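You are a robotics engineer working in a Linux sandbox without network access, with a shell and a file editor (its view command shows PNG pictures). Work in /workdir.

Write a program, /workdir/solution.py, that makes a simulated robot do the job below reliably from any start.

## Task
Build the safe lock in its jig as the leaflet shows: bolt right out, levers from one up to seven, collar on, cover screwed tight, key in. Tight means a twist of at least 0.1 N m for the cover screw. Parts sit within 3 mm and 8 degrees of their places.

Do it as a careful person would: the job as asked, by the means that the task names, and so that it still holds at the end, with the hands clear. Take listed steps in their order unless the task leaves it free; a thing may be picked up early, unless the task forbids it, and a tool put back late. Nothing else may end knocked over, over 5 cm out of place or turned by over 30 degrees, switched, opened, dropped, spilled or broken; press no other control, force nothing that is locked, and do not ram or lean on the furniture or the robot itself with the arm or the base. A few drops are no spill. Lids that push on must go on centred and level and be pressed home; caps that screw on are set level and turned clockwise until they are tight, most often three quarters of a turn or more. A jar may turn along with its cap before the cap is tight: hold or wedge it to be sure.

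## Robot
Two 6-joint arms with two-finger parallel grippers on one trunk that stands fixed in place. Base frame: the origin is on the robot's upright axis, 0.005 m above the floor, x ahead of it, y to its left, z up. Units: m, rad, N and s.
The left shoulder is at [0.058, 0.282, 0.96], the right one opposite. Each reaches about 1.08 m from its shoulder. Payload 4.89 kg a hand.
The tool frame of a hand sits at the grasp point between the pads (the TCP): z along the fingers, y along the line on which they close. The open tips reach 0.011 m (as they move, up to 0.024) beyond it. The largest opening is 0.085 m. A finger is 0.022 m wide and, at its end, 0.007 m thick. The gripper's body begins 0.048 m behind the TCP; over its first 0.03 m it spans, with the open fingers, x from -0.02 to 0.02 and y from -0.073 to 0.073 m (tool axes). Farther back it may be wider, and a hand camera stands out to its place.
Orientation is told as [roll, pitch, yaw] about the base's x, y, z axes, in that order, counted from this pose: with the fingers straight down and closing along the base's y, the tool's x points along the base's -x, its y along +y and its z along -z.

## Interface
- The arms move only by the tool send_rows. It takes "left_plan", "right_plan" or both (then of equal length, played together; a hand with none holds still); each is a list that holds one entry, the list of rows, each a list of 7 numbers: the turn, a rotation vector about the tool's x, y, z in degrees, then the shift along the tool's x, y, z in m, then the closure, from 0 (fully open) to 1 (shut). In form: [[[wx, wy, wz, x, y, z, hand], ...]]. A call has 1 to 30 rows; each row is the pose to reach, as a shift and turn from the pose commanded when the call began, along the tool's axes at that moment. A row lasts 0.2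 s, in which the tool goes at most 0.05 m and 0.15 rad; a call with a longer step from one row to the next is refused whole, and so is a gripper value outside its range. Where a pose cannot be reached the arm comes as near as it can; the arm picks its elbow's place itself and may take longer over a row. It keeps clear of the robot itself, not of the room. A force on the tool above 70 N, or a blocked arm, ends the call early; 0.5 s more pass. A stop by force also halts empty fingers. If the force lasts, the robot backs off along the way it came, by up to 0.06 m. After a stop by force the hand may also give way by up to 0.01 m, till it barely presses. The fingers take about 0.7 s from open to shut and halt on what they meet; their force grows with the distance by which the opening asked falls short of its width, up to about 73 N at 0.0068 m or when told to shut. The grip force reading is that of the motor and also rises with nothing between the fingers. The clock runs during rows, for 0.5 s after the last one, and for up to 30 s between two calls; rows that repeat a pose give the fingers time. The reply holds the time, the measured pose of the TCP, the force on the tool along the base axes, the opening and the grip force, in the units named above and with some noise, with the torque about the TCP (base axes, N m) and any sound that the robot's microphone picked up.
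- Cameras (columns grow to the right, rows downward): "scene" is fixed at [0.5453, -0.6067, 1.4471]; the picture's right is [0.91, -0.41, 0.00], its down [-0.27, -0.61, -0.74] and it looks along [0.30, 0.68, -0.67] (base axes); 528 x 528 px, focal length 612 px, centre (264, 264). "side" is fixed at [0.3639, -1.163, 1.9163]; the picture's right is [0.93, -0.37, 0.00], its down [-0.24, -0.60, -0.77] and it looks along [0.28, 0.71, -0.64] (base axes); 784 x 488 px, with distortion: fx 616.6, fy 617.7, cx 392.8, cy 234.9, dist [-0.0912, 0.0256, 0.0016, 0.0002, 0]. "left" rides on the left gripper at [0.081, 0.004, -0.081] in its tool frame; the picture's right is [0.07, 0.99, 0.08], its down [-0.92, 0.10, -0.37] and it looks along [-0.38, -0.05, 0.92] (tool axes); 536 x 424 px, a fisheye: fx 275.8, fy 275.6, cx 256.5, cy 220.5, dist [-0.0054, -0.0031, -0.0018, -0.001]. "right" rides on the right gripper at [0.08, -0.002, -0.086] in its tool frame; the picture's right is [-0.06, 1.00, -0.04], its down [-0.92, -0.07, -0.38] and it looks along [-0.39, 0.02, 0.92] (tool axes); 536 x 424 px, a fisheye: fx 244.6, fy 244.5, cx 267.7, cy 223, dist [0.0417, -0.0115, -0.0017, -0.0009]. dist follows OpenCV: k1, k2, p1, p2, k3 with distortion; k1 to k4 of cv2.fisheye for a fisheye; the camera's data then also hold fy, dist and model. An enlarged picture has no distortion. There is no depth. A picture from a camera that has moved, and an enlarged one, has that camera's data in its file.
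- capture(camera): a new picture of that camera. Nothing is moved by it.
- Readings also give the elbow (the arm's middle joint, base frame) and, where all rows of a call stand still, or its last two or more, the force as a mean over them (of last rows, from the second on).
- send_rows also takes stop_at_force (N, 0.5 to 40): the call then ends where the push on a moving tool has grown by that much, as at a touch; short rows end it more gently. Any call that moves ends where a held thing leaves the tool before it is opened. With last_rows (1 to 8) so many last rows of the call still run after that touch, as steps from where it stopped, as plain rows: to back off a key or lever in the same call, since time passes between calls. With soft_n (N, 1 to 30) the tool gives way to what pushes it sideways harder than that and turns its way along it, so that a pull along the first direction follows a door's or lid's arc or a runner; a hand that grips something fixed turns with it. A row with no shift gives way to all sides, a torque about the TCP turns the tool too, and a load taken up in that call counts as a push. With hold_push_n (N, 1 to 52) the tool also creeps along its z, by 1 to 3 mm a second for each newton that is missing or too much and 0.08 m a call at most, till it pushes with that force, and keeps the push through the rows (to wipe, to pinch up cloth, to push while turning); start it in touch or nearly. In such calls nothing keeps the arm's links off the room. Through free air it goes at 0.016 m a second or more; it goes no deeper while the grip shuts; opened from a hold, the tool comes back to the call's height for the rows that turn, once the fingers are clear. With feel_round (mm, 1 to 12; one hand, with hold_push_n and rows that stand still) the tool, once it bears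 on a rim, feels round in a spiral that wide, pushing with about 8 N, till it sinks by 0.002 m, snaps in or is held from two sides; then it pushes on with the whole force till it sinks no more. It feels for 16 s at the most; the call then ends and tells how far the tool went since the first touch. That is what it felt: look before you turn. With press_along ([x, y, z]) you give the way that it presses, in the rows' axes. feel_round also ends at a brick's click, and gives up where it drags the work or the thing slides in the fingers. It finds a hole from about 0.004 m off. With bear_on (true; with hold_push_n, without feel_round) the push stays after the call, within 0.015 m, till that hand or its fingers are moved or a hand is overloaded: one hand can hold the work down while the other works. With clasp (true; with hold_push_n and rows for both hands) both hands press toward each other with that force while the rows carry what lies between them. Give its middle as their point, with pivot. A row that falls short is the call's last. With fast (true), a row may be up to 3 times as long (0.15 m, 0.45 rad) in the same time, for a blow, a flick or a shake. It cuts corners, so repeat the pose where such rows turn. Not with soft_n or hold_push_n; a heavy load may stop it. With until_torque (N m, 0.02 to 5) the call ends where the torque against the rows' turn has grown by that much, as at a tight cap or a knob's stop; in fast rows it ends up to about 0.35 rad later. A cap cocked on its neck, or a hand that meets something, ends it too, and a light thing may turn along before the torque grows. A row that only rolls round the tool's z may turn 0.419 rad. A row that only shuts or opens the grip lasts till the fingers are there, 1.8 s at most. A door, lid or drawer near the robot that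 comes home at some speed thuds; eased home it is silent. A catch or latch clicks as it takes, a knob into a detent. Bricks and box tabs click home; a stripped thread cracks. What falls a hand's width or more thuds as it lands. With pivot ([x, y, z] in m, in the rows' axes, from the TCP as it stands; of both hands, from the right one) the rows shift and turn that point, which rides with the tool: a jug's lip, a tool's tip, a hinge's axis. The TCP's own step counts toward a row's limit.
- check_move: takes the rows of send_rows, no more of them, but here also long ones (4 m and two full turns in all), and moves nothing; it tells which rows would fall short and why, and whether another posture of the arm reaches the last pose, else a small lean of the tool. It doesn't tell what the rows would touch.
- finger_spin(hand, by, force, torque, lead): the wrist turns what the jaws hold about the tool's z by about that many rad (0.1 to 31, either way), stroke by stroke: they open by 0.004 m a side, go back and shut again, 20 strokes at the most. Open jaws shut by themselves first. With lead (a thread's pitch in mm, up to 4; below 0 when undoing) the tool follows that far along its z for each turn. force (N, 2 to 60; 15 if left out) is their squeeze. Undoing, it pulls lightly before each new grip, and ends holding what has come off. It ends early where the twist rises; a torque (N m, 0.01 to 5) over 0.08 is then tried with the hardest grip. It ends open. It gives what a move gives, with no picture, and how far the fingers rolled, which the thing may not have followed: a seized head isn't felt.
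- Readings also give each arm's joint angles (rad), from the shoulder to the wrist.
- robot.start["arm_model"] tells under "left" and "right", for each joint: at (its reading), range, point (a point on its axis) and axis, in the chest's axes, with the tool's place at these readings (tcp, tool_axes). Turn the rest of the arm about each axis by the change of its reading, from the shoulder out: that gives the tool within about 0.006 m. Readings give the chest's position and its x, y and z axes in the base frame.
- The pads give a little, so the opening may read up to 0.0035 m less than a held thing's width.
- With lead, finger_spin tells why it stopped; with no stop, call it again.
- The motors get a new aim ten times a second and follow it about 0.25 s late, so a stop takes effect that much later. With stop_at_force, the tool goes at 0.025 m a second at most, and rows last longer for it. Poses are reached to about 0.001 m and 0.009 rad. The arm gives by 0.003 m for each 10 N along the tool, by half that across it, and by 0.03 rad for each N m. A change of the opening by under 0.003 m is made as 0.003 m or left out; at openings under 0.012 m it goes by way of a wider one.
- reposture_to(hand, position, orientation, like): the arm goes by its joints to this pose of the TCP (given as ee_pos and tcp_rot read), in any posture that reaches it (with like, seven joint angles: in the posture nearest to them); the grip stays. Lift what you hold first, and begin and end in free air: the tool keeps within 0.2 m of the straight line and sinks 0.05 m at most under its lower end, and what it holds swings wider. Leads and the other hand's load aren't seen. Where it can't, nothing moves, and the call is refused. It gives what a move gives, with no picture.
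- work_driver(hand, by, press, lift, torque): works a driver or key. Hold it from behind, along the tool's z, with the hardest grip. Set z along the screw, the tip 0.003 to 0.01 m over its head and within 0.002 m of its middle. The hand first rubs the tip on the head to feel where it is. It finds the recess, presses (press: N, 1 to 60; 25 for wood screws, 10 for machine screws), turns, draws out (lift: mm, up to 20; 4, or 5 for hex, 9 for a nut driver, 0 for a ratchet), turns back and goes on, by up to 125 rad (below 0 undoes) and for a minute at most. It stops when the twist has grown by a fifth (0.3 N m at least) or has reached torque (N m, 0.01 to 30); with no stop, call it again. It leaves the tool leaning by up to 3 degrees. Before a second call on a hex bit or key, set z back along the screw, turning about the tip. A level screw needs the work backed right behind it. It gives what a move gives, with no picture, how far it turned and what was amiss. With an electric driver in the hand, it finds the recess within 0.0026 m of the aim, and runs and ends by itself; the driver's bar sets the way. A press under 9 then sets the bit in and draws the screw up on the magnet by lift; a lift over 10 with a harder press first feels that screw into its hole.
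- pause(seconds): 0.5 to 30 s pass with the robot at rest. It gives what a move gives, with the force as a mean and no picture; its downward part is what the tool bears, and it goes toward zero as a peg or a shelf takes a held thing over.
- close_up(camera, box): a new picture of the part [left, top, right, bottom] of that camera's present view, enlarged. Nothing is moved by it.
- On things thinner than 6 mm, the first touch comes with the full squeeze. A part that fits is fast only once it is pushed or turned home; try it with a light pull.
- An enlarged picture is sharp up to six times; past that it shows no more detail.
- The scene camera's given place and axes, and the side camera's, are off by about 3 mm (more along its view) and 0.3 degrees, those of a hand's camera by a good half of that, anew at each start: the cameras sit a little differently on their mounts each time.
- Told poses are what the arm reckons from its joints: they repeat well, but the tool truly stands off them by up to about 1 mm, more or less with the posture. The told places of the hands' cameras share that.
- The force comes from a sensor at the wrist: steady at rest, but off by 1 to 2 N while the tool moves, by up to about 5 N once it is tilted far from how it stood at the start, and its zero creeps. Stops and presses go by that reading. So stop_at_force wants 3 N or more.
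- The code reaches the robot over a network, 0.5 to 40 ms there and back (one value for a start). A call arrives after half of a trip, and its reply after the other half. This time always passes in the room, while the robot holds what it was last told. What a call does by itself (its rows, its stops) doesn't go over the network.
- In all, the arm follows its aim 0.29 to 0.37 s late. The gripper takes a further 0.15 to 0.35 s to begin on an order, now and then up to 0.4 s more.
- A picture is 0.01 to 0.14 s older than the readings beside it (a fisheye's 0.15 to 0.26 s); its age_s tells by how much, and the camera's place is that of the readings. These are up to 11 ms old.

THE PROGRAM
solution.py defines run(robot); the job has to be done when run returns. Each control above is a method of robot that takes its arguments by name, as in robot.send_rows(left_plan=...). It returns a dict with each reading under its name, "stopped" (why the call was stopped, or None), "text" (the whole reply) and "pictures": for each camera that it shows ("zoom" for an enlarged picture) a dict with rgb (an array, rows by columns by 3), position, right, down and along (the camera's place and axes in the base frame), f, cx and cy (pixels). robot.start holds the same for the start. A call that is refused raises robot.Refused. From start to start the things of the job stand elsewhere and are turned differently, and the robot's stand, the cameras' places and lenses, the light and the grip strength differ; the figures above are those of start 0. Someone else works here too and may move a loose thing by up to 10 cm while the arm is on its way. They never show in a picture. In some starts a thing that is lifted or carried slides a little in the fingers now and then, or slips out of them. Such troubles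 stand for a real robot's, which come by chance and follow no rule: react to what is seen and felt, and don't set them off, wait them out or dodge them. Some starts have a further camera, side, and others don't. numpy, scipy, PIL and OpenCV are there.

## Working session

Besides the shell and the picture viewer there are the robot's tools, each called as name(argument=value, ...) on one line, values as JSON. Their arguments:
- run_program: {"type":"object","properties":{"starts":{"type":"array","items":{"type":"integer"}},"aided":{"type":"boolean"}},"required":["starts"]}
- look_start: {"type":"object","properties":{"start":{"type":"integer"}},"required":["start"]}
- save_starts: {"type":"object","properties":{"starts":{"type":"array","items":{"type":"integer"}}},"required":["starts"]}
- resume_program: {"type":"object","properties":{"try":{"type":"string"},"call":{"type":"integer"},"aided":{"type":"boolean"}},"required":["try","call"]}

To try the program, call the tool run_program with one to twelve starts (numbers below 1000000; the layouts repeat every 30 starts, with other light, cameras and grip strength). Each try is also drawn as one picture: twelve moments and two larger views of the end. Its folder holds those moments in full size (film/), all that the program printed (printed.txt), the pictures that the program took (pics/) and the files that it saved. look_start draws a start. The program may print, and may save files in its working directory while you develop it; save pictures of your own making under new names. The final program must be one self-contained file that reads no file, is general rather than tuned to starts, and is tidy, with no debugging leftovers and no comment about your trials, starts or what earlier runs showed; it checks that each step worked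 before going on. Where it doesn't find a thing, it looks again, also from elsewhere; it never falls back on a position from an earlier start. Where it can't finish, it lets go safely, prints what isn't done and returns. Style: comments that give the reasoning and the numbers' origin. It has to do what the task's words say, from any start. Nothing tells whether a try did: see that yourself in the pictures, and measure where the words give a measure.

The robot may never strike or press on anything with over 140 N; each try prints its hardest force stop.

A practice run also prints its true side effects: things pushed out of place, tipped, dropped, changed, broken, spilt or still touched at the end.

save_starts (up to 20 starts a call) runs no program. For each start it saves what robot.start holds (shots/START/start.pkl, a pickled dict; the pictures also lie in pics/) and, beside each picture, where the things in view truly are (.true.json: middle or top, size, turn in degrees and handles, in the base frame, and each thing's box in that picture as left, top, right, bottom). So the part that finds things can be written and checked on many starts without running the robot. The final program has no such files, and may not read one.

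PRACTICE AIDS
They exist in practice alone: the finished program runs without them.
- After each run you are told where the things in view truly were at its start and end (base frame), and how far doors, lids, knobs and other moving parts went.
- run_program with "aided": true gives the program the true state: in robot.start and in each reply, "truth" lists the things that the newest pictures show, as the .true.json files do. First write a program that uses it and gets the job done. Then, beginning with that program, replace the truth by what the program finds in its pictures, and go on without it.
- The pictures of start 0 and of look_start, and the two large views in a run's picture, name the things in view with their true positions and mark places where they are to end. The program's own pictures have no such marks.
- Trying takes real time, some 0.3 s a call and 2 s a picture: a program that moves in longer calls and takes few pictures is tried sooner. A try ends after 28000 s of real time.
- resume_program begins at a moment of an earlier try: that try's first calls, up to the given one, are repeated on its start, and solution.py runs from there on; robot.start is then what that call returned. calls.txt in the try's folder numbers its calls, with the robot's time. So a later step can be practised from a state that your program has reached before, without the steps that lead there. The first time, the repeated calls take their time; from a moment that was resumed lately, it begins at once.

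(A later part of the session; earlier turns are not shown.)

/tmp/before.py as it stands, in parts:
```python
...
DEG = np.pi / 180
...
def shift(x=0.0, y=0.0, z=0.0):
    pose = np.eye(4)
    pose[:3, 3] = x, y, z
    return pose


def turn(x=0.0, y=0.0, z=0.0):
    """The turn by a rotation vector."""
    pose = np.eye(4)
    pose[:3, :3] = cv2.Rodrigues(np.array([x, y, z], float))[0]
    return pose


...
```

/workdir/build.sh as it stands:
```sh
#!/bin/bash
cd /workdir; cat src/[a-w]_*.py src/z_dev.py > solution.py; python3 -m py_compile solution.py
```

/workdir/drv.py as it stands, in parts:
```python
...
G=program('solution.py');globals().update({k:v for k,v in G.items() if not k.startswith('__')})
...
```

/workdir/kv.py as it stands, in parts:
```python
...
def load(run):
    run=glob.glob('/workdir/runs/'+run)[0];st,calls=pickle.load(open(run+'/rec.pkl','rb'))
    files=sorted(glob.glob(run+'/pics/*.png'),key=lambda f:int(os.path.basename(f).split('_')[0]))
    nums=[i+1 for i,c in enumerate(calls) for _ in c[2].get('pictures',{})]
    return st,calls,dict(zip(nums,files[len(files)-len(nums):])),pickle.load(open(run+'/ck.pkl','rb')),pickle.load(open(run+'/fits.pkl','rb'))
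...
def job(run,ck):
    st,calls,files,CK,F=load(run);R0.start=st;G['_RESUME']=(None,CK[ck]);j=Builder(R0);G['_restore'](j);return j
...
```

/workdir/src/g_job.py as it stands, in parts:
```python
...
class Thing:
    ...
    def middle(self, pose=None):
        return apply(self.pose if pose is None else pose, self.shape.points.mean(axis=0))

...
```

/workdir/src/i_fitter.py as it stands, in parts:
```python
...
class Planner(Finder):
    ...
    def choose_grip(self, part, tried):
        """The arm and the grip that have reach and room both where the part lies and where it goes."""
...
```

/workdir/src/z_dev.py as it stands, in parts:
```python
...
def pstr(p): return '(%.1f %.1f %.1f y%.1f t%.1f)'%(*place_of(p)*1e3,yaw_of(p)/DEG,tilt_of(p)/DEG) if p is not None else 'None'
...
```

```bash
cd /workdir && cat src/z_dev.py drv.py kv.py resume.py ed.py; sed -n 262,282p src/i_fitter.py; ls runs | tail -40; cat runs/047_start27/printed.txt; tail -8 runs/047_start27/calls.txt | cut -c1-200; ls runs/047_start27
```

```text
# ================= practice harness (not part of the final program) =================
import pickle,time,traceback,sys
np.set_printoptions(suppress=True,precision=2,linewidth=200,legacy='1.25')
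_LOG=[];_FITS=[];_ROB=[None];_JOB=[];_DRAW=[]
def dbg(*a):
    r=_ROB[0];_LOG.append('[%d %.0fs] '%(r.n,r.clock)+' '.join(str(x) for x in a))
def pstr(p): return '(%.1f %.1f %.1f y%.1f t%.1f)'%(*place_of(p)*1e3,yaw_of(p)/DEG,tilt_of(p)/DEG) if p is not None else 'None'
class Rec:
    def __init__(s,r): s.r=r;s.start=r.start;s.Refused=r.Refused;s.calls=[];s.n=0;s.clock=0;s.truth={}
    def __getattr__(s,name):
        def f(**kw):
            try:o=getattr(s.r,name)(**kw)
            except s.Refused as e:
                s.n+=1;s.calls.append((name,kw,{'refused':str(e)}));dbg('REFUSED',e);raise
            s.n+=1;s.clock=o.get('clock',s.clock)
            s.calls.append((name,kw,{k:({c:{a:b for a,b in p.items() if a!='rgb'} for c,p in v.items()} if k=='pictures' else v) for k,v in o.items()}))
            if o.get('pictures') and o.get('truth'):s.truth=o['truth']
            odd=[l for l in o['text'].split('\n') if not l.startswith(('left','right','chest','clock','taken','stops so far')) and 'of its own' not in l and 'as much as was asked' not in l]
            if odd:dbg('   !!',name,odd)
            if s.n>(950 if '_ALL' in globals() else 2500):raise RuntimeError('too many calls')
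            return o
        return f
_bf=best_fit
def best_fit(shape,guesses,view,spread,*a,**k):
    guesses=list(guesses);t=time.time();r=_bf(shape,guesses,view,spread,*a,**k)
    if r[0] is None:return r
    who=sys._getframe(1).f_code.co_name
    _FITS.append(_ROB[0].n)
    _DRAW.append((_ROB[0].n,who,view.edges_of(shape,r[0],k.get('hiders',()))[1],r[0],view.pose))
    d=apart(r[0],guesses[0]);dbg('  fit#%d'%(len(_FITS)-1),who,'sup %.2f'%r[1],pstr(r[0]),'moved %.1fmm %.1fdeg'%(d[0]*1e3,d[1]/DEG));return r
_spot=Finder.spot
def _sp(self,thing,view,*a):
    t=time.time();_spot(self,thing,view,*a)
    if thing.known:
        dbg('spotted',thing.name,thing.belly,'%.1fs'%(time.time()-t));best_fit(thing.shape,[thing.pose],view,spread_of(.01,.01,.01,.01),hiders=self.hiders(thing))
    else:dbg('not spotted',thing.name,'%.1fs'%(time.time()-t))
Finder.spot=_sp
_spa=Finder.spot_astray
def _sa(self,thing,view,*a):
    t=time.time();_spa(self,thing,view,*a);dbg('NOTE astray',thing.name,thing.known,'%.1fs'%(time.time()-t),_vs(self,thing) if thing.known else '')
Finder.spot_astray=_sa
_tn=Finder.take_note
def _t(self,thing,view):
    _tn(self,thing,view)
    if thing.astray:best_fit(thing.shape,[thing.pose],view,spread_of(.01,.01,.01,.01),hiders=self.hiders(thing))
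Finder.take_note=_t
def _vs(j,thing):
    name={'lever':'red white green yellow blue orange black'.split()[int(thing.name[-1])-1]+' marked' if thing.kind=='lever' else '','screw':'cover screw','cover':'lock cover'}.get(thing.kind,thing.kind)
    P=thing.shape.points;c=apply(thing.pose,(P.min(0)+P.max(0))/2)
    T=sorted([x for x in _ROB[0].truth if name in x['name']],key=lambda x:norm(x['centre']-c))
    return 'err %s yaw %.0f/%.0f tilt %.0f/%.0f'%(np.round((c-T[0]['centre'])*1e3,1),yaw_of(thing.pose)/DEG,T[0]['yaw'],tilt_of(thing.pose)/DEG,T[0]['tilt']) if T else 'no truth'
def _tr(j,name='cover screw'):
    j.arm.look()
    return [(round(t['centre'][2]*1e3),t['yaw']) for t in _ROB[0].truth if name in t['name']]
_init=Bench.__init__
def _in(self,r):_init(self,r);_JOB.append(self)
Bench.__init__=_in
_CK={}
def _state(j):
    return dict(n=_ROB[0].n+(_RESUME[1]['n'] if '_RESUME' in globals() else 0),scale=j.scale,arm=j.arm.side,arms={a.side:dict(mount_error=a.mount_error,case=a.case,aim=a.aim,pose=a.pose,opening=a.opening,width=a.width,force=a.force,torque=a.torque) for a in(j.left,j.right)},
      laid={t.name:p for t,(s,p) in zip(j.parts,j.laid_out)},ov=[(o.arm.side,o.spot,o.first.lens,o.first.hiders[0][1]) for o in j.overviews],
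      legend={a.side:[vars(m) for m in l] for a,l in j.legend.items()},things={t.name:dict(pose=t.pose,known=t.known,belly=t.belly,seated=t.seated,astray=t.astray,home=t.home,in_hand=t.in_hand,width=t.width,tight=t.tight) for t in j.things})
def _mk(d):
    m=Mark.__new__(Mark);vars(m).update(d if isinstance(d,dict) else dict(pattern=d[0],ground=d[1],contrast=50));return m
def _restore(j):
    s=_RESUME[1];j.scale=s['scale'];j.jig.shape=jig_shape(j.scale);j.list_parts();j.arm=getattr(j,s['arm'])
    for k,v in s['arms'].items():vars(getattr(j,k)).update(v)
    j.legend={getattr(j,k):[_mk(m) for m in v] for k,v in s['legend'].items()}
    for t in j.things:
        vars(t).update(s['things'].get(t.name,{}))
        if t.in_hand is not None:j.arm.load=t
        if t.belly is not None:t.shape=lever_shape(j.scale,t.belly)
    j.left.floor=j.right.floor=j.top
    j.laid_out=[(t.shape,s['laid'][t.name]) for t in j.parts]
    j.overviews=[Overview(getattr(j,a),sp,View(l,getattr(j,a).mount_error,[(hand_shape(.085,1.),h)])) for a,sp,l,h in s['ov']]
_fit=Fitter.fit
def _f(self,part):
    if '_RESUME' in globals() and part.seated:return
    _CK[part.name]=_state(self);dbg('=====',part.name);_fit(self,part);_CK['after '+part.name]=_state(self)
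Fitter.fit=_f
if '_RESUME' in globals():Finder.survey=_restore
_run=run
def run(robot):
    r=_ROB[0]=Rec(robot)
    if "_ALL" in globals():_RESUME[:]=min(_ALL,key=lambda s:abs(s[2]-robot.start['clock']))
    if "_RESUME" in globals():r.start=_RESUME[0]
    try:_run(r)
    except BaseException:
        dbg(traceback.format_exc()[-900:]);print(repr(sys.exc_info()[1]))
    dbg('END scale',_JOB[0].scale)
    if type(robot).__name__!='Replay':
        open('log.txt','w').write('\n'.join(_LOG)+'\n');pickle.dump((r.start,r.calls),open('rec.pkl','wb'));pickle.dump(_DRAW,open('fits.pkl','wb'));pickle.dump(_CK,open('ck.pkl','wb'))
from replay import *
G=program('solution.py');globals().update({k:v for k,v in G.items() if not k.startswith('__')})
def views(run,n):
    st,c=pickle.load(open(f'runs/{run}/rec.pkl','rb'));ck=list(pickle.load(open(f'runs/{run}/ck.pkl','rb')).values())[-1]
    P=[(k['camera'],o['pictures']['zoom']) for _,k,o in c if 'zoom' in o.get('pictures',{})][-n:];F=sorted(glob.glob(f'runs/{run}/pics/*zoom.png'))[-n:]
    V=[]
    for (s,p),f in zip(P,F):p['rgb']=cv2.imread(f)[:,:,::-1].copy();V.append(View(p,ck['arms'][s]['mount_error']))
    return V,ck
"""views of recorded calls"""
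from drv import *
import functools
@functools.cache
def load(run):
    run=glob.glob('/workdir/runs/'+run)[0];st,calls=pickle.load(open(run+'/rec.pkl','rb'))
    files=sorted(glob.glob(run+'/pics/*.png'),key=lambda f:int(os.path.basename(f).split('_')[0]))
    nums=[i+1 for i,c in enumerate(calls) for _ in c[2].get('pictures',{})]
    return st,calls,dict(zip(nums,files[len(files)-len(nums):])),pickle.load(open(run+'/ck.pkl','rb')),pickle.load(open(run+'/fits.pkl','rb'))
class R0:n=0;clock=0;truth=[]
G['_ROB'][0]=R0
def job(run,ck):
    st,calls,files,CK,F=load(run);R0.start=st;G['_RESUME']=(None,CK[ck]);j=Builder(R0);G['_restore'](j);return j
def view(run,n,j):
    st,calls,files,CK,F=load(run);n=min(files,key=lambda k:abs(k-n));_,k,o=calls[n-1];s=k['camera']
    p=dict(list(o['pictures'].values())[0]);p['rgb']=cv2.imread(files[n])[:,:,::-1].copy()
    a=getattr(j,s);a.read([c[2] for c in calls[:n] if s+'_ee_pos' in c[2]][-1]);R0.truth=o.get('truth')
    return View(p,a.mount_error,[(hand_shape(a.width,1.),a.pose)])
def paint(v,shape,pose,hiders=(),size=500,pad=25):
    _,px,nm=v.edges_of(shape,pose,hiders);o,w=v.steps_across(px,nm,2);met=np.minimum(1,1.5*(w*(abs(o)<1.1)).max(1))
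    c=(px.min(0)+px.max(0))/2;h=(px.max(0)-c).max()+pad;k=size/2/h
    im=cv2.warpAffine(v.lens['rgb'][:,:,::-1],np.array([[k,0,size/2-k*c[0]],[0,k,size/2-k*c[1]]]),(size,size),flags=cv2.INTER_CUBIC)
    im=(255*(im/255)**.7).astype(np.uint8)
    for q,m in zip(px,met):cv2.circle(im,tuple(np.rint((q-c)*k+size/2).astype(int).tolist()),1,(0,255,0) if m>.7 else (0,255,255) if m>.2 else (0,0,255),-1)
    return im
"""python3 resume.py RUN:checkpoint|callno ... [extra.py]: builds solution.py to go on from any of these moments"""
import sys,pickle,base64,glob,zlib,os,copy
from replay import *
def snap(A,B):
    run=glob.glob('/workdir/runs/'+A)[0];st=pickle.load(open(run+'/rec.pkl','rb'))[0]
    if B.isdigit():
        f='%s/ck%s.pkl'%(run,B)
        if not os.path.exists(f):
            G=program(run+'/solution.py');G.get('_DROP',{}).update(budget=1e9)
            drops=[l for l in open(run+'/log.txt') if 'PRACTICE DROP' in l]
            def md(self,part,goal):
                R=G['_ROB'][0];n=[int(l[1:].split()[0]) for l in drops if 0<int(l[1:].split()[0])-R.n<=4]
                if n:
                    while R.n<n[0]:self.arm.read(R.send_rows())
                    self.arm.aim=self.arm.pose;raise G['Slipped']
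            G['_maybe_drop']=md
            for cls,name in(('Fitter','pick'),('Finder','find_lost')):
                def h(self,*a,o=getattr(G[cls],name)):
                    if G['_ROB'][0].n>=int(B):pickle.dump(dict(G['_state'](self),laid={t.name:p for t,(s,p) in zip(self.parts,self.laid_out)},ov=[(o.arm.side,o.spot,o.first.lens,o.first.hiders[0][1]) for o in self.overviews]),open(f,'wb'));raise End('snapshot')
                    return o(self,*a)
                setattr(G[cls],name,h)
            G['run'](Replay(run))
        ck=pickle.load(open(f,'rb'))
    else:ck=pickle.load(open(run+'/ck.pkl','rb'))[B]
    for c,p in st['pictures'].items():p['rgb']=p['rgb']*0
    clock=[c[2]['clock'] for c in pickle.load(open(run+'/rec.pkl','rb'))[1][:ck['n']] if 'clock' in c[2]][-1];print(A,'call',ck['n'],clock);return st,ck,clock
S=[snap(*a.split(':')) for a in sys.argv[1:] if ':' in a]
src=''.join(open(f).read() for f in sorted(glob.glob('/workdir/src/[a-w]_*.py'))+[a for a in sys.argv[1:] if ':' not in a])
src+='\nimport pickle,base64,zlib\n_ALL=pickle.loads(zlib.decompress(base64.b64decode(%r)));_RESUME=[]\n'%base64.b64encode(zlib.compress(pickle.dumps(S)))+open('/workdir/src/z_dev.py').read()
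open('/workdir/solution.py','w').write(src);compile(src,'s','exec')
def sub(f,*pairs):
    import glob
    p=glob.glob(f'/workdir/src/{f}*')[0];s=open(p).read()
    for a,b in zip(pairs[::2],pairs[1::2]):
        assert s.count(a)==1,(f,s.count(a),a)
        s=s.replace(a,b)
    open(p,'w').write(s)
def between(f,a,b,new):
    import glob
    p=glob.glob(f'/workdir/src/{f}*')[0];s=open(p).read();i=s.index(a);j=s.index(b,i+1) if b else len(s)
    open(p,'w').write(s[:i]+new+s[j:])
        elif self.bolt.seated:
            self.take_pile_out()
        else:  # lengthwise from between the post and the bosses, then across to the middle
            x, y = (6 * MM, 0) - apply(inv(self.jig.pose), part.middle())[:2]
            self.drag(part, x * self.jig.pose[:2, 0], self.jig.pose[:2, :2] @ (x, y))
        part.known = False

    def drag(self, part, *steps):
        """Slide a part along with the shut fingertips on top: rubber holds it better than what it lies on."""
        arm, face = self.arm, part.middle() + (0, 0, 2 * MM)
        if part.kind in ("screw", "driver"):
            face = apply(part.pose, part.shape.points[part.heights() > part.heights().max() - 0.5 * MM].mean(axis=0))
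        presses = [Grip(face + aside, yaw, 0.0, 0.0, pitch * DEG, cost=norm(aside) / MM / 3)
                   for aside in [np.zeros(3), *np.c_[circle(0, 0, 0.012)[::4], np.zeros(8)]]
                   for yaw in yaw_of(self.jig.pose) + np.arange(0, 360, 90) * DEG for pitch in (0, 15, -15, 30, -30)]
        options = [(press.cost + self.crowding(press.tool, 0, part, self.others(part)), press.tool) for press in presses
                   if all(arm.reaches(way @ press.tool) for way in (shift(), shift(z=0.05), shift(*steps[-1])))]
        if not options:
            raise Trouble(f"the {part.name} is out of reach")
        tool = min(options, key=first_of)[1]
        arm.opening = 0.0
039_start64
040_start67
041_start67
042_start120
042_start121
042_start122
042_start123
042_start125
042_start126
042_start127
042_start130
042_start131
042_start132
042_start133
042_start137
043_start137
044_start151
044_start152
044_start154
044_start155
044_start157
044_start160
044_start161
044_start162
044_start163
044_start165
044_start167
044_start168
045_start121
046_start131
047_start20
047_start21
047_start22
047_start23
047_start24
047_start25
047_start26
047_start27
047_start28
047_start29
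Stopped: the driver is out of reach.
Not done: key is not in place; screw 1 is not tight; screw 2 is not tight.
306 570.2 s send_rows
307 571.6 s send_rows
308 571.6 s close_up
309 574.6 s send_rows
310 576.6 s send_rows
311 576.6 s close_up
312 579.5 s send_rows
313 580.4 s send_rows
calls.txt
film
film.png
pics
printed.txt
solution.py
```

```bash
cd /workdir && ./build.sh && nproc && cat > dg.py <<'P'
"""driver grip feasibility over yaws at a place"""
from kv import *
import sys,json,time
j=job('044_start151','key')
d=j.driver
print(pstr(j.jig.pose),j.top,pstr(d.home),d.home)
for n in range(0,30):
    try:T=json.load(open(glob.glob(f'shots/{n}/pics/*scene*.true.json')[0]))
    except Exception as e:
        continue
    T=T if isinstance(T,list) else T.get('things',T)
    print(n,[(t['name'],t.get('centre') or t.get('middle'),t['yaw']) for t in T if 'driver' in t['name'] or 'jig' in t['name']])
P
python3 dg.py; ls shots | head -80
```

```text
2
(851.1 -52.5 774.5 y-94.7 t0.0) 0.7341196013957499 (871.1 -355.8 741.6 y23.9 t82.7) [[ 0.12 -0.4  -0.91  0.87]
 [ 0.05  0.91 -0.4  -0.36]
 [ 0.99 -0.    0.13  0.74]
 [ 0.    0.    0.    1.  ]]
0 [('stubby screwdriver', [0.83, -0.376, 0.752], -51.0)]
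1 []
2 []
3 []
4 [('stubby screwdriver', [0.903, -0.424, 0.763], -10.0)]
5 []
6 []
7 [('stubby screwdriver', [0.804, -0.355, 0.747], -25.0)]
8 [('stubby screwdriver', [0.893, -0.447, 0.751], -36.0)]
9 [('stubby screwdriver', [0.72, -0.438, 0.75], 29.0)]
10 [('stubby screwdriver', [0.883, -0.371, 0.761], 28.0)]
11 [('stubby screwdriver', [0.887, -0.3, 0.756], 68.0)]
12 [('stubby screwdriver', [0.871, -0.424, 0.758], 63.0)]
13 [('stubby screwdriver', [0.916, -0.386, 0.764], -6.0)]
14 []
15 []
16 [('stubby screwdriver', [0.75, -0.434, 0.759], 25.0)]
17 [('stubby screwdriver', [0.899, -0.419, 0.747], -20.0)]
18 []
19 [('stubby screwdriver', [0.83, -0.442, 0.757], -32.0)]
0
1
10
11
12
13
14
15
16
17
18
19
2
3
30
31
32
4
5
6
60
61
7
8
9
```

```bash
cd /workdir && cat > dg.py <<'P'
"""driver grip feasibility over places and yaws"""
from kv import *
import sys,json,time
j=job('044_start151','key')
d=j.driver;home=d.home.copy();c0=d.middle(home);a0=np.arctan2(-home[1,2],-home[0,2])
for t in j.things:
    if t.kind=='tray' or t.kind=='key':t.known=False
def place(x,y,a):
    d.pose=shift(x,y,c0[2])@turn(z=a*DEG-a0)@shift(*-c0)@home;d.home=None;d.in_hand=None;d.known=True;d.astray=False;j.arm.load=None
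if __name__=='__main__':
  yaws=list(range(-180,180,int(sys.argv[1])))
  print('          ',' '.join('%5d'%a for a in yaws))
  for x,y in eval(sys.argv[2]):
    o=[]
    for a in yaws:
        place(x,y,a)
        try:
            arm,g=j.choose_grip(d,[]);o.append('%s%4s'%(arm.side[0] if not g.pinch else 'P',G['_LOG'][-1].split('cost ')[1].split()[0]))
        except Trouble:o.append('  ---')
    print('%.2f %.2f'%(x,y),*o,flush=True)
P
time python3 dg.py 10 "[(.63,-.337),(.75,-.43),(.9,-.42),(.92,-.3)]"
```

```text
            -180  -170  -160  -150  -140  -130  -120  -110  -100   -90   -80   -70   -60   -50   -40   -30   -20   -10     0    10    20    30    40    50    60    70    80    90   100   110   120   130   140   150   160   170
0.63 -0.34 r-1.2 r-1.2 r-1.2 r-1.2 r-1.2 r-1.2 r-1.2 r-1.2 r-1.2 r-1.2 r-1.2 r-1.2 r-1.2 r-1.2 r-1.2 r-1.2 r-1.2 r 0.1 r 0.1 r-1.2 r-1.2 r-1.2 r-1.2 r-1.2 r-1.2 r-1.2 r-1.2 r-1.2 r-1.2 r-1.2 r-1.2 r-1.2 r-1.2 r-1.2 r-1.2 r-1.2
0.75 -0.43 r 0.2 r 0.2 r-0.2 r-0.5 r-1.2 r-1.2 r-1.2 r-1.2 r-1.2 r-1.2 r-1.2 r-1.2 r-1.2 r-1.2 r-1.2 r-1.2 r-0.5 r 1.5 r-0.5 r-1.2 r-1.2 r-1.2 r-1.2 r-1.2 r-1.2 r-1.2 r-1.2 r-1.2 r-1.2 r-1.2 r-1.2 r-1.2 r-0.6 r-0.5 r 0.2 r 0.2
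0.90 -0.42   ---   ---   ---   ---   ---   --- r10.1 r 0.5 r-0.7 r-0.7 r-0.6 r-0.6 r-0.6 r-0.6 r-0.6 r-1.2 r-0.5 r 1.5 r-0.5 r-1.2 r-1.2 r-1.2 r-1.2 r-1.2 r-1.2 r-1.2 r-1.2 r-1.2 r-0.6 r 0.8 r 3.4   ---   ---   ---   ---   ---
0.92 -0.30   ---   ---   ---   ---   ---   ---   ---   --- r92.2 r90.0 r87.1 r83.0 r86.3 r86.0 r86.1 r89.2 r88.5 r88.6 r91.5 r89.0 r88.7 r87.7 r86.0 r79.6 r80.3 r84.1 r84.1 r85.4 r88.6 r91.9 r93.3   ---   ---   ---   ---   ---
real	3m21.667s
user	3m21.719s
sys	0m0.072s
```

```bash
cd /workdir && ls runs/047_start27/pics | tail -8; cat src/h_finder.py; python3 - <<'P'
import cv2,glob,numpy as np
F=sorted(glob.glob('runs/047_start27/pics/*.png'))[-2:]
I=[cv2.imread(f) for f in F];I=[cv2.resize(i,(int(i.shape[1]*700/i.shape[0]),700)) for i in I]
cv2.imwrite('v/s27.png',np.hstack(I))
P
```

```text
343_zoom.json
343_zoom.png
344_zoom.json
344_zoom.png
349_zoom.json
349_zoom.png
352_zoom.json
352_zoom.png


# ---------------------------------------------------------------- finding the parts

# The ways in which a part can come to rest, as rotation vectors in degrees.
LIES = {"lever": ((0, 0), (180, 0)), "cover": ((0, 0), (180, 0)), "bolt": ((0, 0), (90, 0), (-90, 0), (180, 0)),
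        "collar": ((0, 0), (90, 0)), "screw": ((78, 0), (180, 0), (0, 0)), "key": ((0, 90), (0, -90), (90, 0)),
        "driver": ((0, -83),), "block": ((0, 0),)}
SIDES = np.array([0, 120, -120]) * DEG  # the ways in which the camera faces to see a place from all round


def leanings(thing, tilt):
    """Rotation vectors (degrees) that tilt a thing toward every side, about 16 degrees apart."""
    count = 1 if thing.round or thing.kind == "driver" else round(22 * np.sin(tilt * DEG))
    return [(tilt * np.sin(side), -tilt * np.cos(side)) for side in np.arange(count) * 2 * np.pi / count]


def ranked(scored):
    return sorted(scored, key=first_of, reverse=True)


class Finder(Bench):
    """Finding the lock's parts."""

    def survey(self):
        self.use(self.right)
        self.size_up_jig(self.find_jig())
        self.calibrate(measure_scale=True)
        self.list_parts()
        # The kit is laid out on both sides of the jig.
        self.find([self.block, self.cover, self.bolt], apply(self.jig.pose, (0.25, -0.07, 0)), 0.18)
        self.find([self.key], self.block.middle(), 0.1)
        self.find(self.screws, self.block.middle(), 0.06)
        self.find([*self.levers, self.collar], apply(self.jig.pose, (-0.24, -0.03, 0)), 0.145)
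        self.tray.pose = shift(*self.collar.pose[:2, 3], self.top) @ turn(z=yaw_of(self.jig.pose))
        self.tray.known = True
        self.laid_out = [(part.shape, part.pose) for part in self.parts]
        for arm, x in ((self.left, -0.32), (self.right, 0), (self.right, 0.32)):
            self.use(arm)
            spot = apply(self.jig.pose, (x, -0.06, BENCH_Z * self.unit))
            self.overviews.append(Overview(arm, spot, self.overlook(spot, Overview.HALF)))

    def list_parts(self):
        scale = self.scale
        self.tray, self.block = Thing("tray", tray_shape()), Thing("block", block_shape(scale))
        self.bolt = Thing("bolt", bolt_shape(scale), (*POST, FLOOR_Z), POST_TOP, ((0, 0, 0), (93, 0, 0)))
        stack = FLOOR_Z + TAIL + LEVER * np.arange(8)
        self.levers = [Thing(f"lever {k + 1}", lever_shape(scale), (*POST, stack[k]), POST_TOP, ((0, 0, 0), (30, 0, 0)))
                       for k in range(7)]
        self.collar = Thing("collar", collar_shape(scale), (*POST, stack[7]), POST_TOP)
        self.cover = Thing("cover", cover_shape(scale), (0, 0, 0), POST_TOP, ((*POST, 0), (*DOWEL, 0)))
        self.screws = [Thing(f"screw {k + 1}", screw_shape(scale), (*hole, COVER + HEAD - SCREW), COVER)
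                       for k, hole in enumerate(SCREW_HOLES)]
        self.key = Thing("key", key_shape(scale), (*KEYHOLE, FLOOR_Z), ESCUTCHEON, ((0, 0, 0), (0, -11, 0)))
        self.parts = [self.bolt, *self.levers, self.collar, self.cover, *self.screws, self.key]
        self.driver = Thing("driver", driver_shape(scale))
        self.things += [self.tray, self.block, self.driver, *self.parts]

    def find_lost(self, part):
        """Look for a part where the bench has changed for no known reason, and where the part was last."""
        accounted = self.laid_out + [(t.shape, t.pose) for t in self.others(part) if t.home is not None]
        accounted += [(t.shape, t.home) for t in self.things if t.home is not None]
        blots = []
        for overview in sorted(self.overviews, key=lambda overview: overview.arm is not self.arm):
            self.use(overview.arm)
            overview.compare(self.overlook(overview.spot, Overview.HALF))
            blots += overview.blots(accounted)
        dbg('NOTE blots', [(int(a), np.round(apply(inv(self.jig.pose), p)[:2] / MM)) for a, p in ranked(blots)[:6]])
        spot, *others = [place for _, place in ranked(blots)[:3]] + [part.middle()]
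        part.astray = True
        self.find([part], spot, part.shape.radius + 0.05, others[::-1])

    def find(self, things, spot, half, other_spots=()):
        """Look for things around a spot, then from other sides, then all over the bench."""
        looks = [(spot, half, 0), *((place, 0.1, 0) for place in other_spots),
                 (spot + (0.03, 0.03, 0), max(half, 0.14), 0)]
        looks += [(place, 0.1, yaw) for place in (spot, *other_spots) for yaw in SIDES[1:]]
        looks += [(spot + (x, y, 0), 0.1, 0) for x, y in oblong(-0.08, 0.08, -0.08, 0.08)]
        bench = [apply(self.jig.pose, (x, y, 0)) for x in np.arange(-0.45, 0.5, 0.18) for y in (-0.18, 0.02)]
        looks += [(place, 0.12, 0) for place in sorted(bench, key=lambda place: norm(place - spot))]
        for count, (spot, half, yaw) in enumerate(looks):
            side = apply(inv(self.jig.pose), spot)[0]
            if abs(side) > 0.12:
                self.use(self.right if side > 0 else self.left)
            view = self.overlook(spot, half, yaw)
            for thing in things:
                if not thing.known:
                    thing.astray |= count > 1 and thing is not self.block
                    (self.spot_astray if thing.astray else self.spot)(thing, view, spot, 1.15 * half)
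            if all(thing.known for thing in things):
                return
        raise Trouble("not found: " + ", ".join(thing.name for thing in things if not thing.known))

    def likely_poses(self, thing, lie, height, view, spot, half):
        """Scored guesses for a thing turned by `lie` (a rotation vector, degrees) that rests at a height (mm)."""
        key = thing.kind, lie, height
        if key not in view.memo:
            lying = turn(*np.multiply(lie, DEG))
            lying = raised(lying, self.top + height * self.unit - thing.heights(lying).min())
            coarse = 1 if lie in LIES[thing.kind] else 1.6
            cell = coarse * {"lever": 0.8, "key": 0.8, "collar": 0.6, "screw": 0.5}.get(thing.kind, 1.3) * MM
            yaws = np.arange(0, 360, coarse * (10 if thing.round else 3)) * DEG
            if thing is self.block:  # screwed down in line with the jig
                yaws = yaw_of(self.jig.pose) + np.arange(-12, 13) * DEG
            elif thing.round and not any(lie):
                yaws = [0.0]
            count = 12 if coarse == 1 and (thing.kind == "lever" or thing.round) else 3
            view.memo[key] = search(thing.shape, lying, view, spot, half, yaws, count, cell)
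        return [(score, pose) for score, pose in view.memo[key]
                if score > (0.1 if thing.astray else 0.2) and self.is_vacant(thing, pose)]

    def socket_poses(self, thing):
        """The poses in which the key or a screw may stand in the block."""
        foot, yaws = {"key": (6.3, (0, 180, 90, 270)), "screw": (19.2, (0,))}.get(thing.kind, (0, ()))
        poses = [self.block.pose @ shift(*np.array([end * x, y, foot]) * self.unit) @ turn(z=yaw * DEG)
                 for end in (1, -1) for x, y in SOCKETS for yaw in yaws]
        return [pose for pose in poses if self.is_vacant(thing, pose)]

    def berths(self, thing):
        """The poses in which a thing may stick in a hole. The key's socket hides its bit, but fits only one way."""
        sockets = [thing.home] if thing is self.key and thing.home is not None else self.socket_poses(thing)
        return [*sockets, raised(self.jig.pose @ thing.seat, thing.proud)]

    def is_vacant(self, thing, pose):
        """False if a like thing or the key is there. Levers may lie on each other; their marks tell them apart."""
        return (thing.kind == "lever" and thing.astray) or not any(
            t.kind in (thing.kind, "key") and norm((t.middle() - thing.middle(pose))[:2]) < 0.012
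            for t in self.others())

    def spot(self, thing, view, spot, half):
        """Look for a thing as it is laid out: take the best guess that is clearly seen and is the right lever."""
        guesses = self.socket_poses(thing)
        if not guesses:
            height = RAIL if thing.kind in ("lever", "collar") else 0
            guesses = [pose for _, pose in self.likely_poses(thing, LIES[thing.kind][0], height, view, spot, half)
                       if self.room_around(thing, pose) > -6 * MM]
        spread = spread_of(3, 0.7, {"lever": 6, "key": 2, "driver": 3}.get(thing.kind, 0.3), 4)
        best = SEEN
        for guess in guesses:
            pose, support = refine(thing.shape, guess, view, spread, hiders=self.hiders(thing, guess))
            if support > best and self.bears_its_mark(thing, view, pose):
                thing.pose, best = pose, support + 0.06  # a later guess has to be clearly better
        if best > SEEN:
            self.take_note(thing, view)

    def guesses_for(self, thing, leaning, count, view, spot, half):
        """The likeliest poses of a thing that lies on one of its faces, or that leans, at any height.

        Each tilt gets its share of them, because a flat thing seen edge on fits any straight line.
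        """
        groups, heights = [[lie] for lie in LIES[thing.kind]], (0, 10, 20, 30, 42)
        if leaning:
            groups, heights = [leanings(thing, tilt) for tilt in range(18, 170, 16)], (4, 17, 30)
        found = [[guess for lie in lies for height in heights
                  for guess in self.likely_poses(thing, lie, height, view, spot, half)] for lies in groups]
        return [pose for guesses in found for _, pose in ranked(guesses)[:count // len(found)]]

    def spot_astray(self, thing, view, spot, half):
        """Look for a thing that may lie anyhow: first on one of its faces, then leaning in any way."""
        view.explain(self.scene(thing))
        guesses = self.berths(thing)
        if thing.pose is not None:
            guesses.append(thing.pose)
        for leaning in (False, True):
            guesses += self.guesses_for(thing, leaning, 50, view, spot, half)
            if self.follow_up(thing, view, ranked(self.judge(thing, guess, view) for guess in guesses)):
                return
            guesses = []

    def scene(self, thing):
        return [(t.shape, t.pose) for t in self.others(thing)]

    def room_around(self, thing, pose):
        """How far a thing would be from touching anything known (below 0: how deep in it)."""
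        points = apply(pose, thing.shape.points[::3])
        return min(points[:, 2].min() - self.top,
                   *(shape.distance(apply(inv(place), points)).min() for shape, place in self.scene(thing)))

    def credit(self, thing, pose):
        """1, or down to 0.7 for a pose at which the bench still looks as it did before the thing got away."""
        if thing.home is None or norm(thing.middle(pose) - thing.middle(thing.home)) < thing.shape.radius:
            return 1.0
        points = apply(pose, thing.shape.points[::3])
        return min(1.0, 0.7 + max(overview.share_changed(points) for overview in self.overviews))

    def judge(self, thing, guess, *views):
        """Fit a guess to pictures. Returns the evidence for it (0 if it cannot be) and its pose."""
        hiders, pose = self.hiders(thing, guess), guess
        for reach in (4 * MM, 2 * MM):
            pose, _ = refine(thing.shape, pose, views[0], spread_of(3, 6, 12, 5), reach, hiders, more_views=views[1:])
        berthed = any(np.all(np.less(apart(pose, berth), (4 * MM, 0.15))) for berth in self.berths(thing))
        # One picture tells the height only to some millimetres.
        possible = berthed or self.room_around(thing, pose) > -(3 if views[1:] else 6) * MM
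        if not (possible and self.is_vacant(thing, pose) and any(self.bears_its_mark(thing, v, pose) for v in views)):
            return 0.0, pose
        evidence = sorted(view.evidence_for(thing.shape, pose, hiders, berthed and thing.kind == "lever")
                          for view in views)
        benefit = 0.15 * (berthed and thing is self.key)  # upright it shows little, but there is nothing like it there
        return np.mean(evidence[-2:]) * self.credit(thing, pose) + benefit, pose  # it may be hidden from one side

    def follow_up(self, thing, view, fits):
        """Look at the best fits of one picture from other sides: that tells their height, and whether they are real."""
        enough = 1.1 * SEEN  # chance matches in clutter reach about SEEN
        leads = [pose for evidence, pose in fits if evidence > 0.78 * enough]
        dbg('leads', ['%.2f' % f[0] for f in fits[:5]])
        sides = [yaw for yaw in SIDES if turn(z=yaw)[:3, 0] @ view.pose[:3, 1] < 0.5]
        half = thing.shape.radius + 0.03
        for _ in range(2):
            if not leads:
                break
            place = thing.middle(leads[0])
            sight = direction(place - place_of(view.pose))
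            near = [pose for pose in leads if norm(np.cross(thing.middle(pose) - place, sight)) < 0.03]
            leads = [pose for pose in leads if not any(pose is other for other in near)]
            views = [self.overlook(place, half, yaw, slant=0.3) for yaw in sides]
            for other in views:
                other.explain(self.scene(thing))
            guesses = [shift(*depth * MM * sight) @ lead for lead in near[:6] for depth in (0, 7, -7, 14, -14)]
            guesses += [pose for other in views for pose in self.guesses_for(thing, False, 8, other, place, 0.025)]
            evidence, pose = ranked(self.judge(thing, guess, *views, view) for guess in guesses)[0]
            dbg('astray', thing.name, len(leads), len(near), 'sup %.2f' % evidence, pstr(pose), 'credit %.2f room %.1f' % (self.credit(thing, pose), self.room_around(thing, pose) / MM))
            if evidence > enough:
                thing.pose = pose
                self.take_note(thing, views[-1])
                return True
        return False

    def take_note(self, thing, view):
        thing.known = True
        if thing.kind == "lever" and thing.belly is None:
            thing.belly = measure_belly(view, thing.pose, self.scale)
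            thing.shape = lever_shape(self.scale, thing.belly)

    def bears_its_mark(self, thing, view, pose):
        """A lever's number and colour must be more like its own in the jig's legend than like any other.

        The right number differs by up to about 0.15, a blank by about 1. Its back has the colour but no number.
        """
        if thing.kind != "lever":
            return True
        facing = pose[:3, 2] @ direction(place_of(view.pose) - place_of(pose))
        mark = Mark(view, pose @ shift(14.6 * self.unit, 0, LEVER * self.unit * (facing > 0)), 12 * self.unit)
        legend = self.legend[self.arm]
        own = legend[self.levers.index(thing)]
        if facing < -0.25:
            return mark.contrast < 0.25 * own.contrast and mark.tint_mismatch(own) < 0.5
        return facing > 0.25 and mark.mismatch(own) < 0.45 and min(legend, key=mark.mismatch) is own
```

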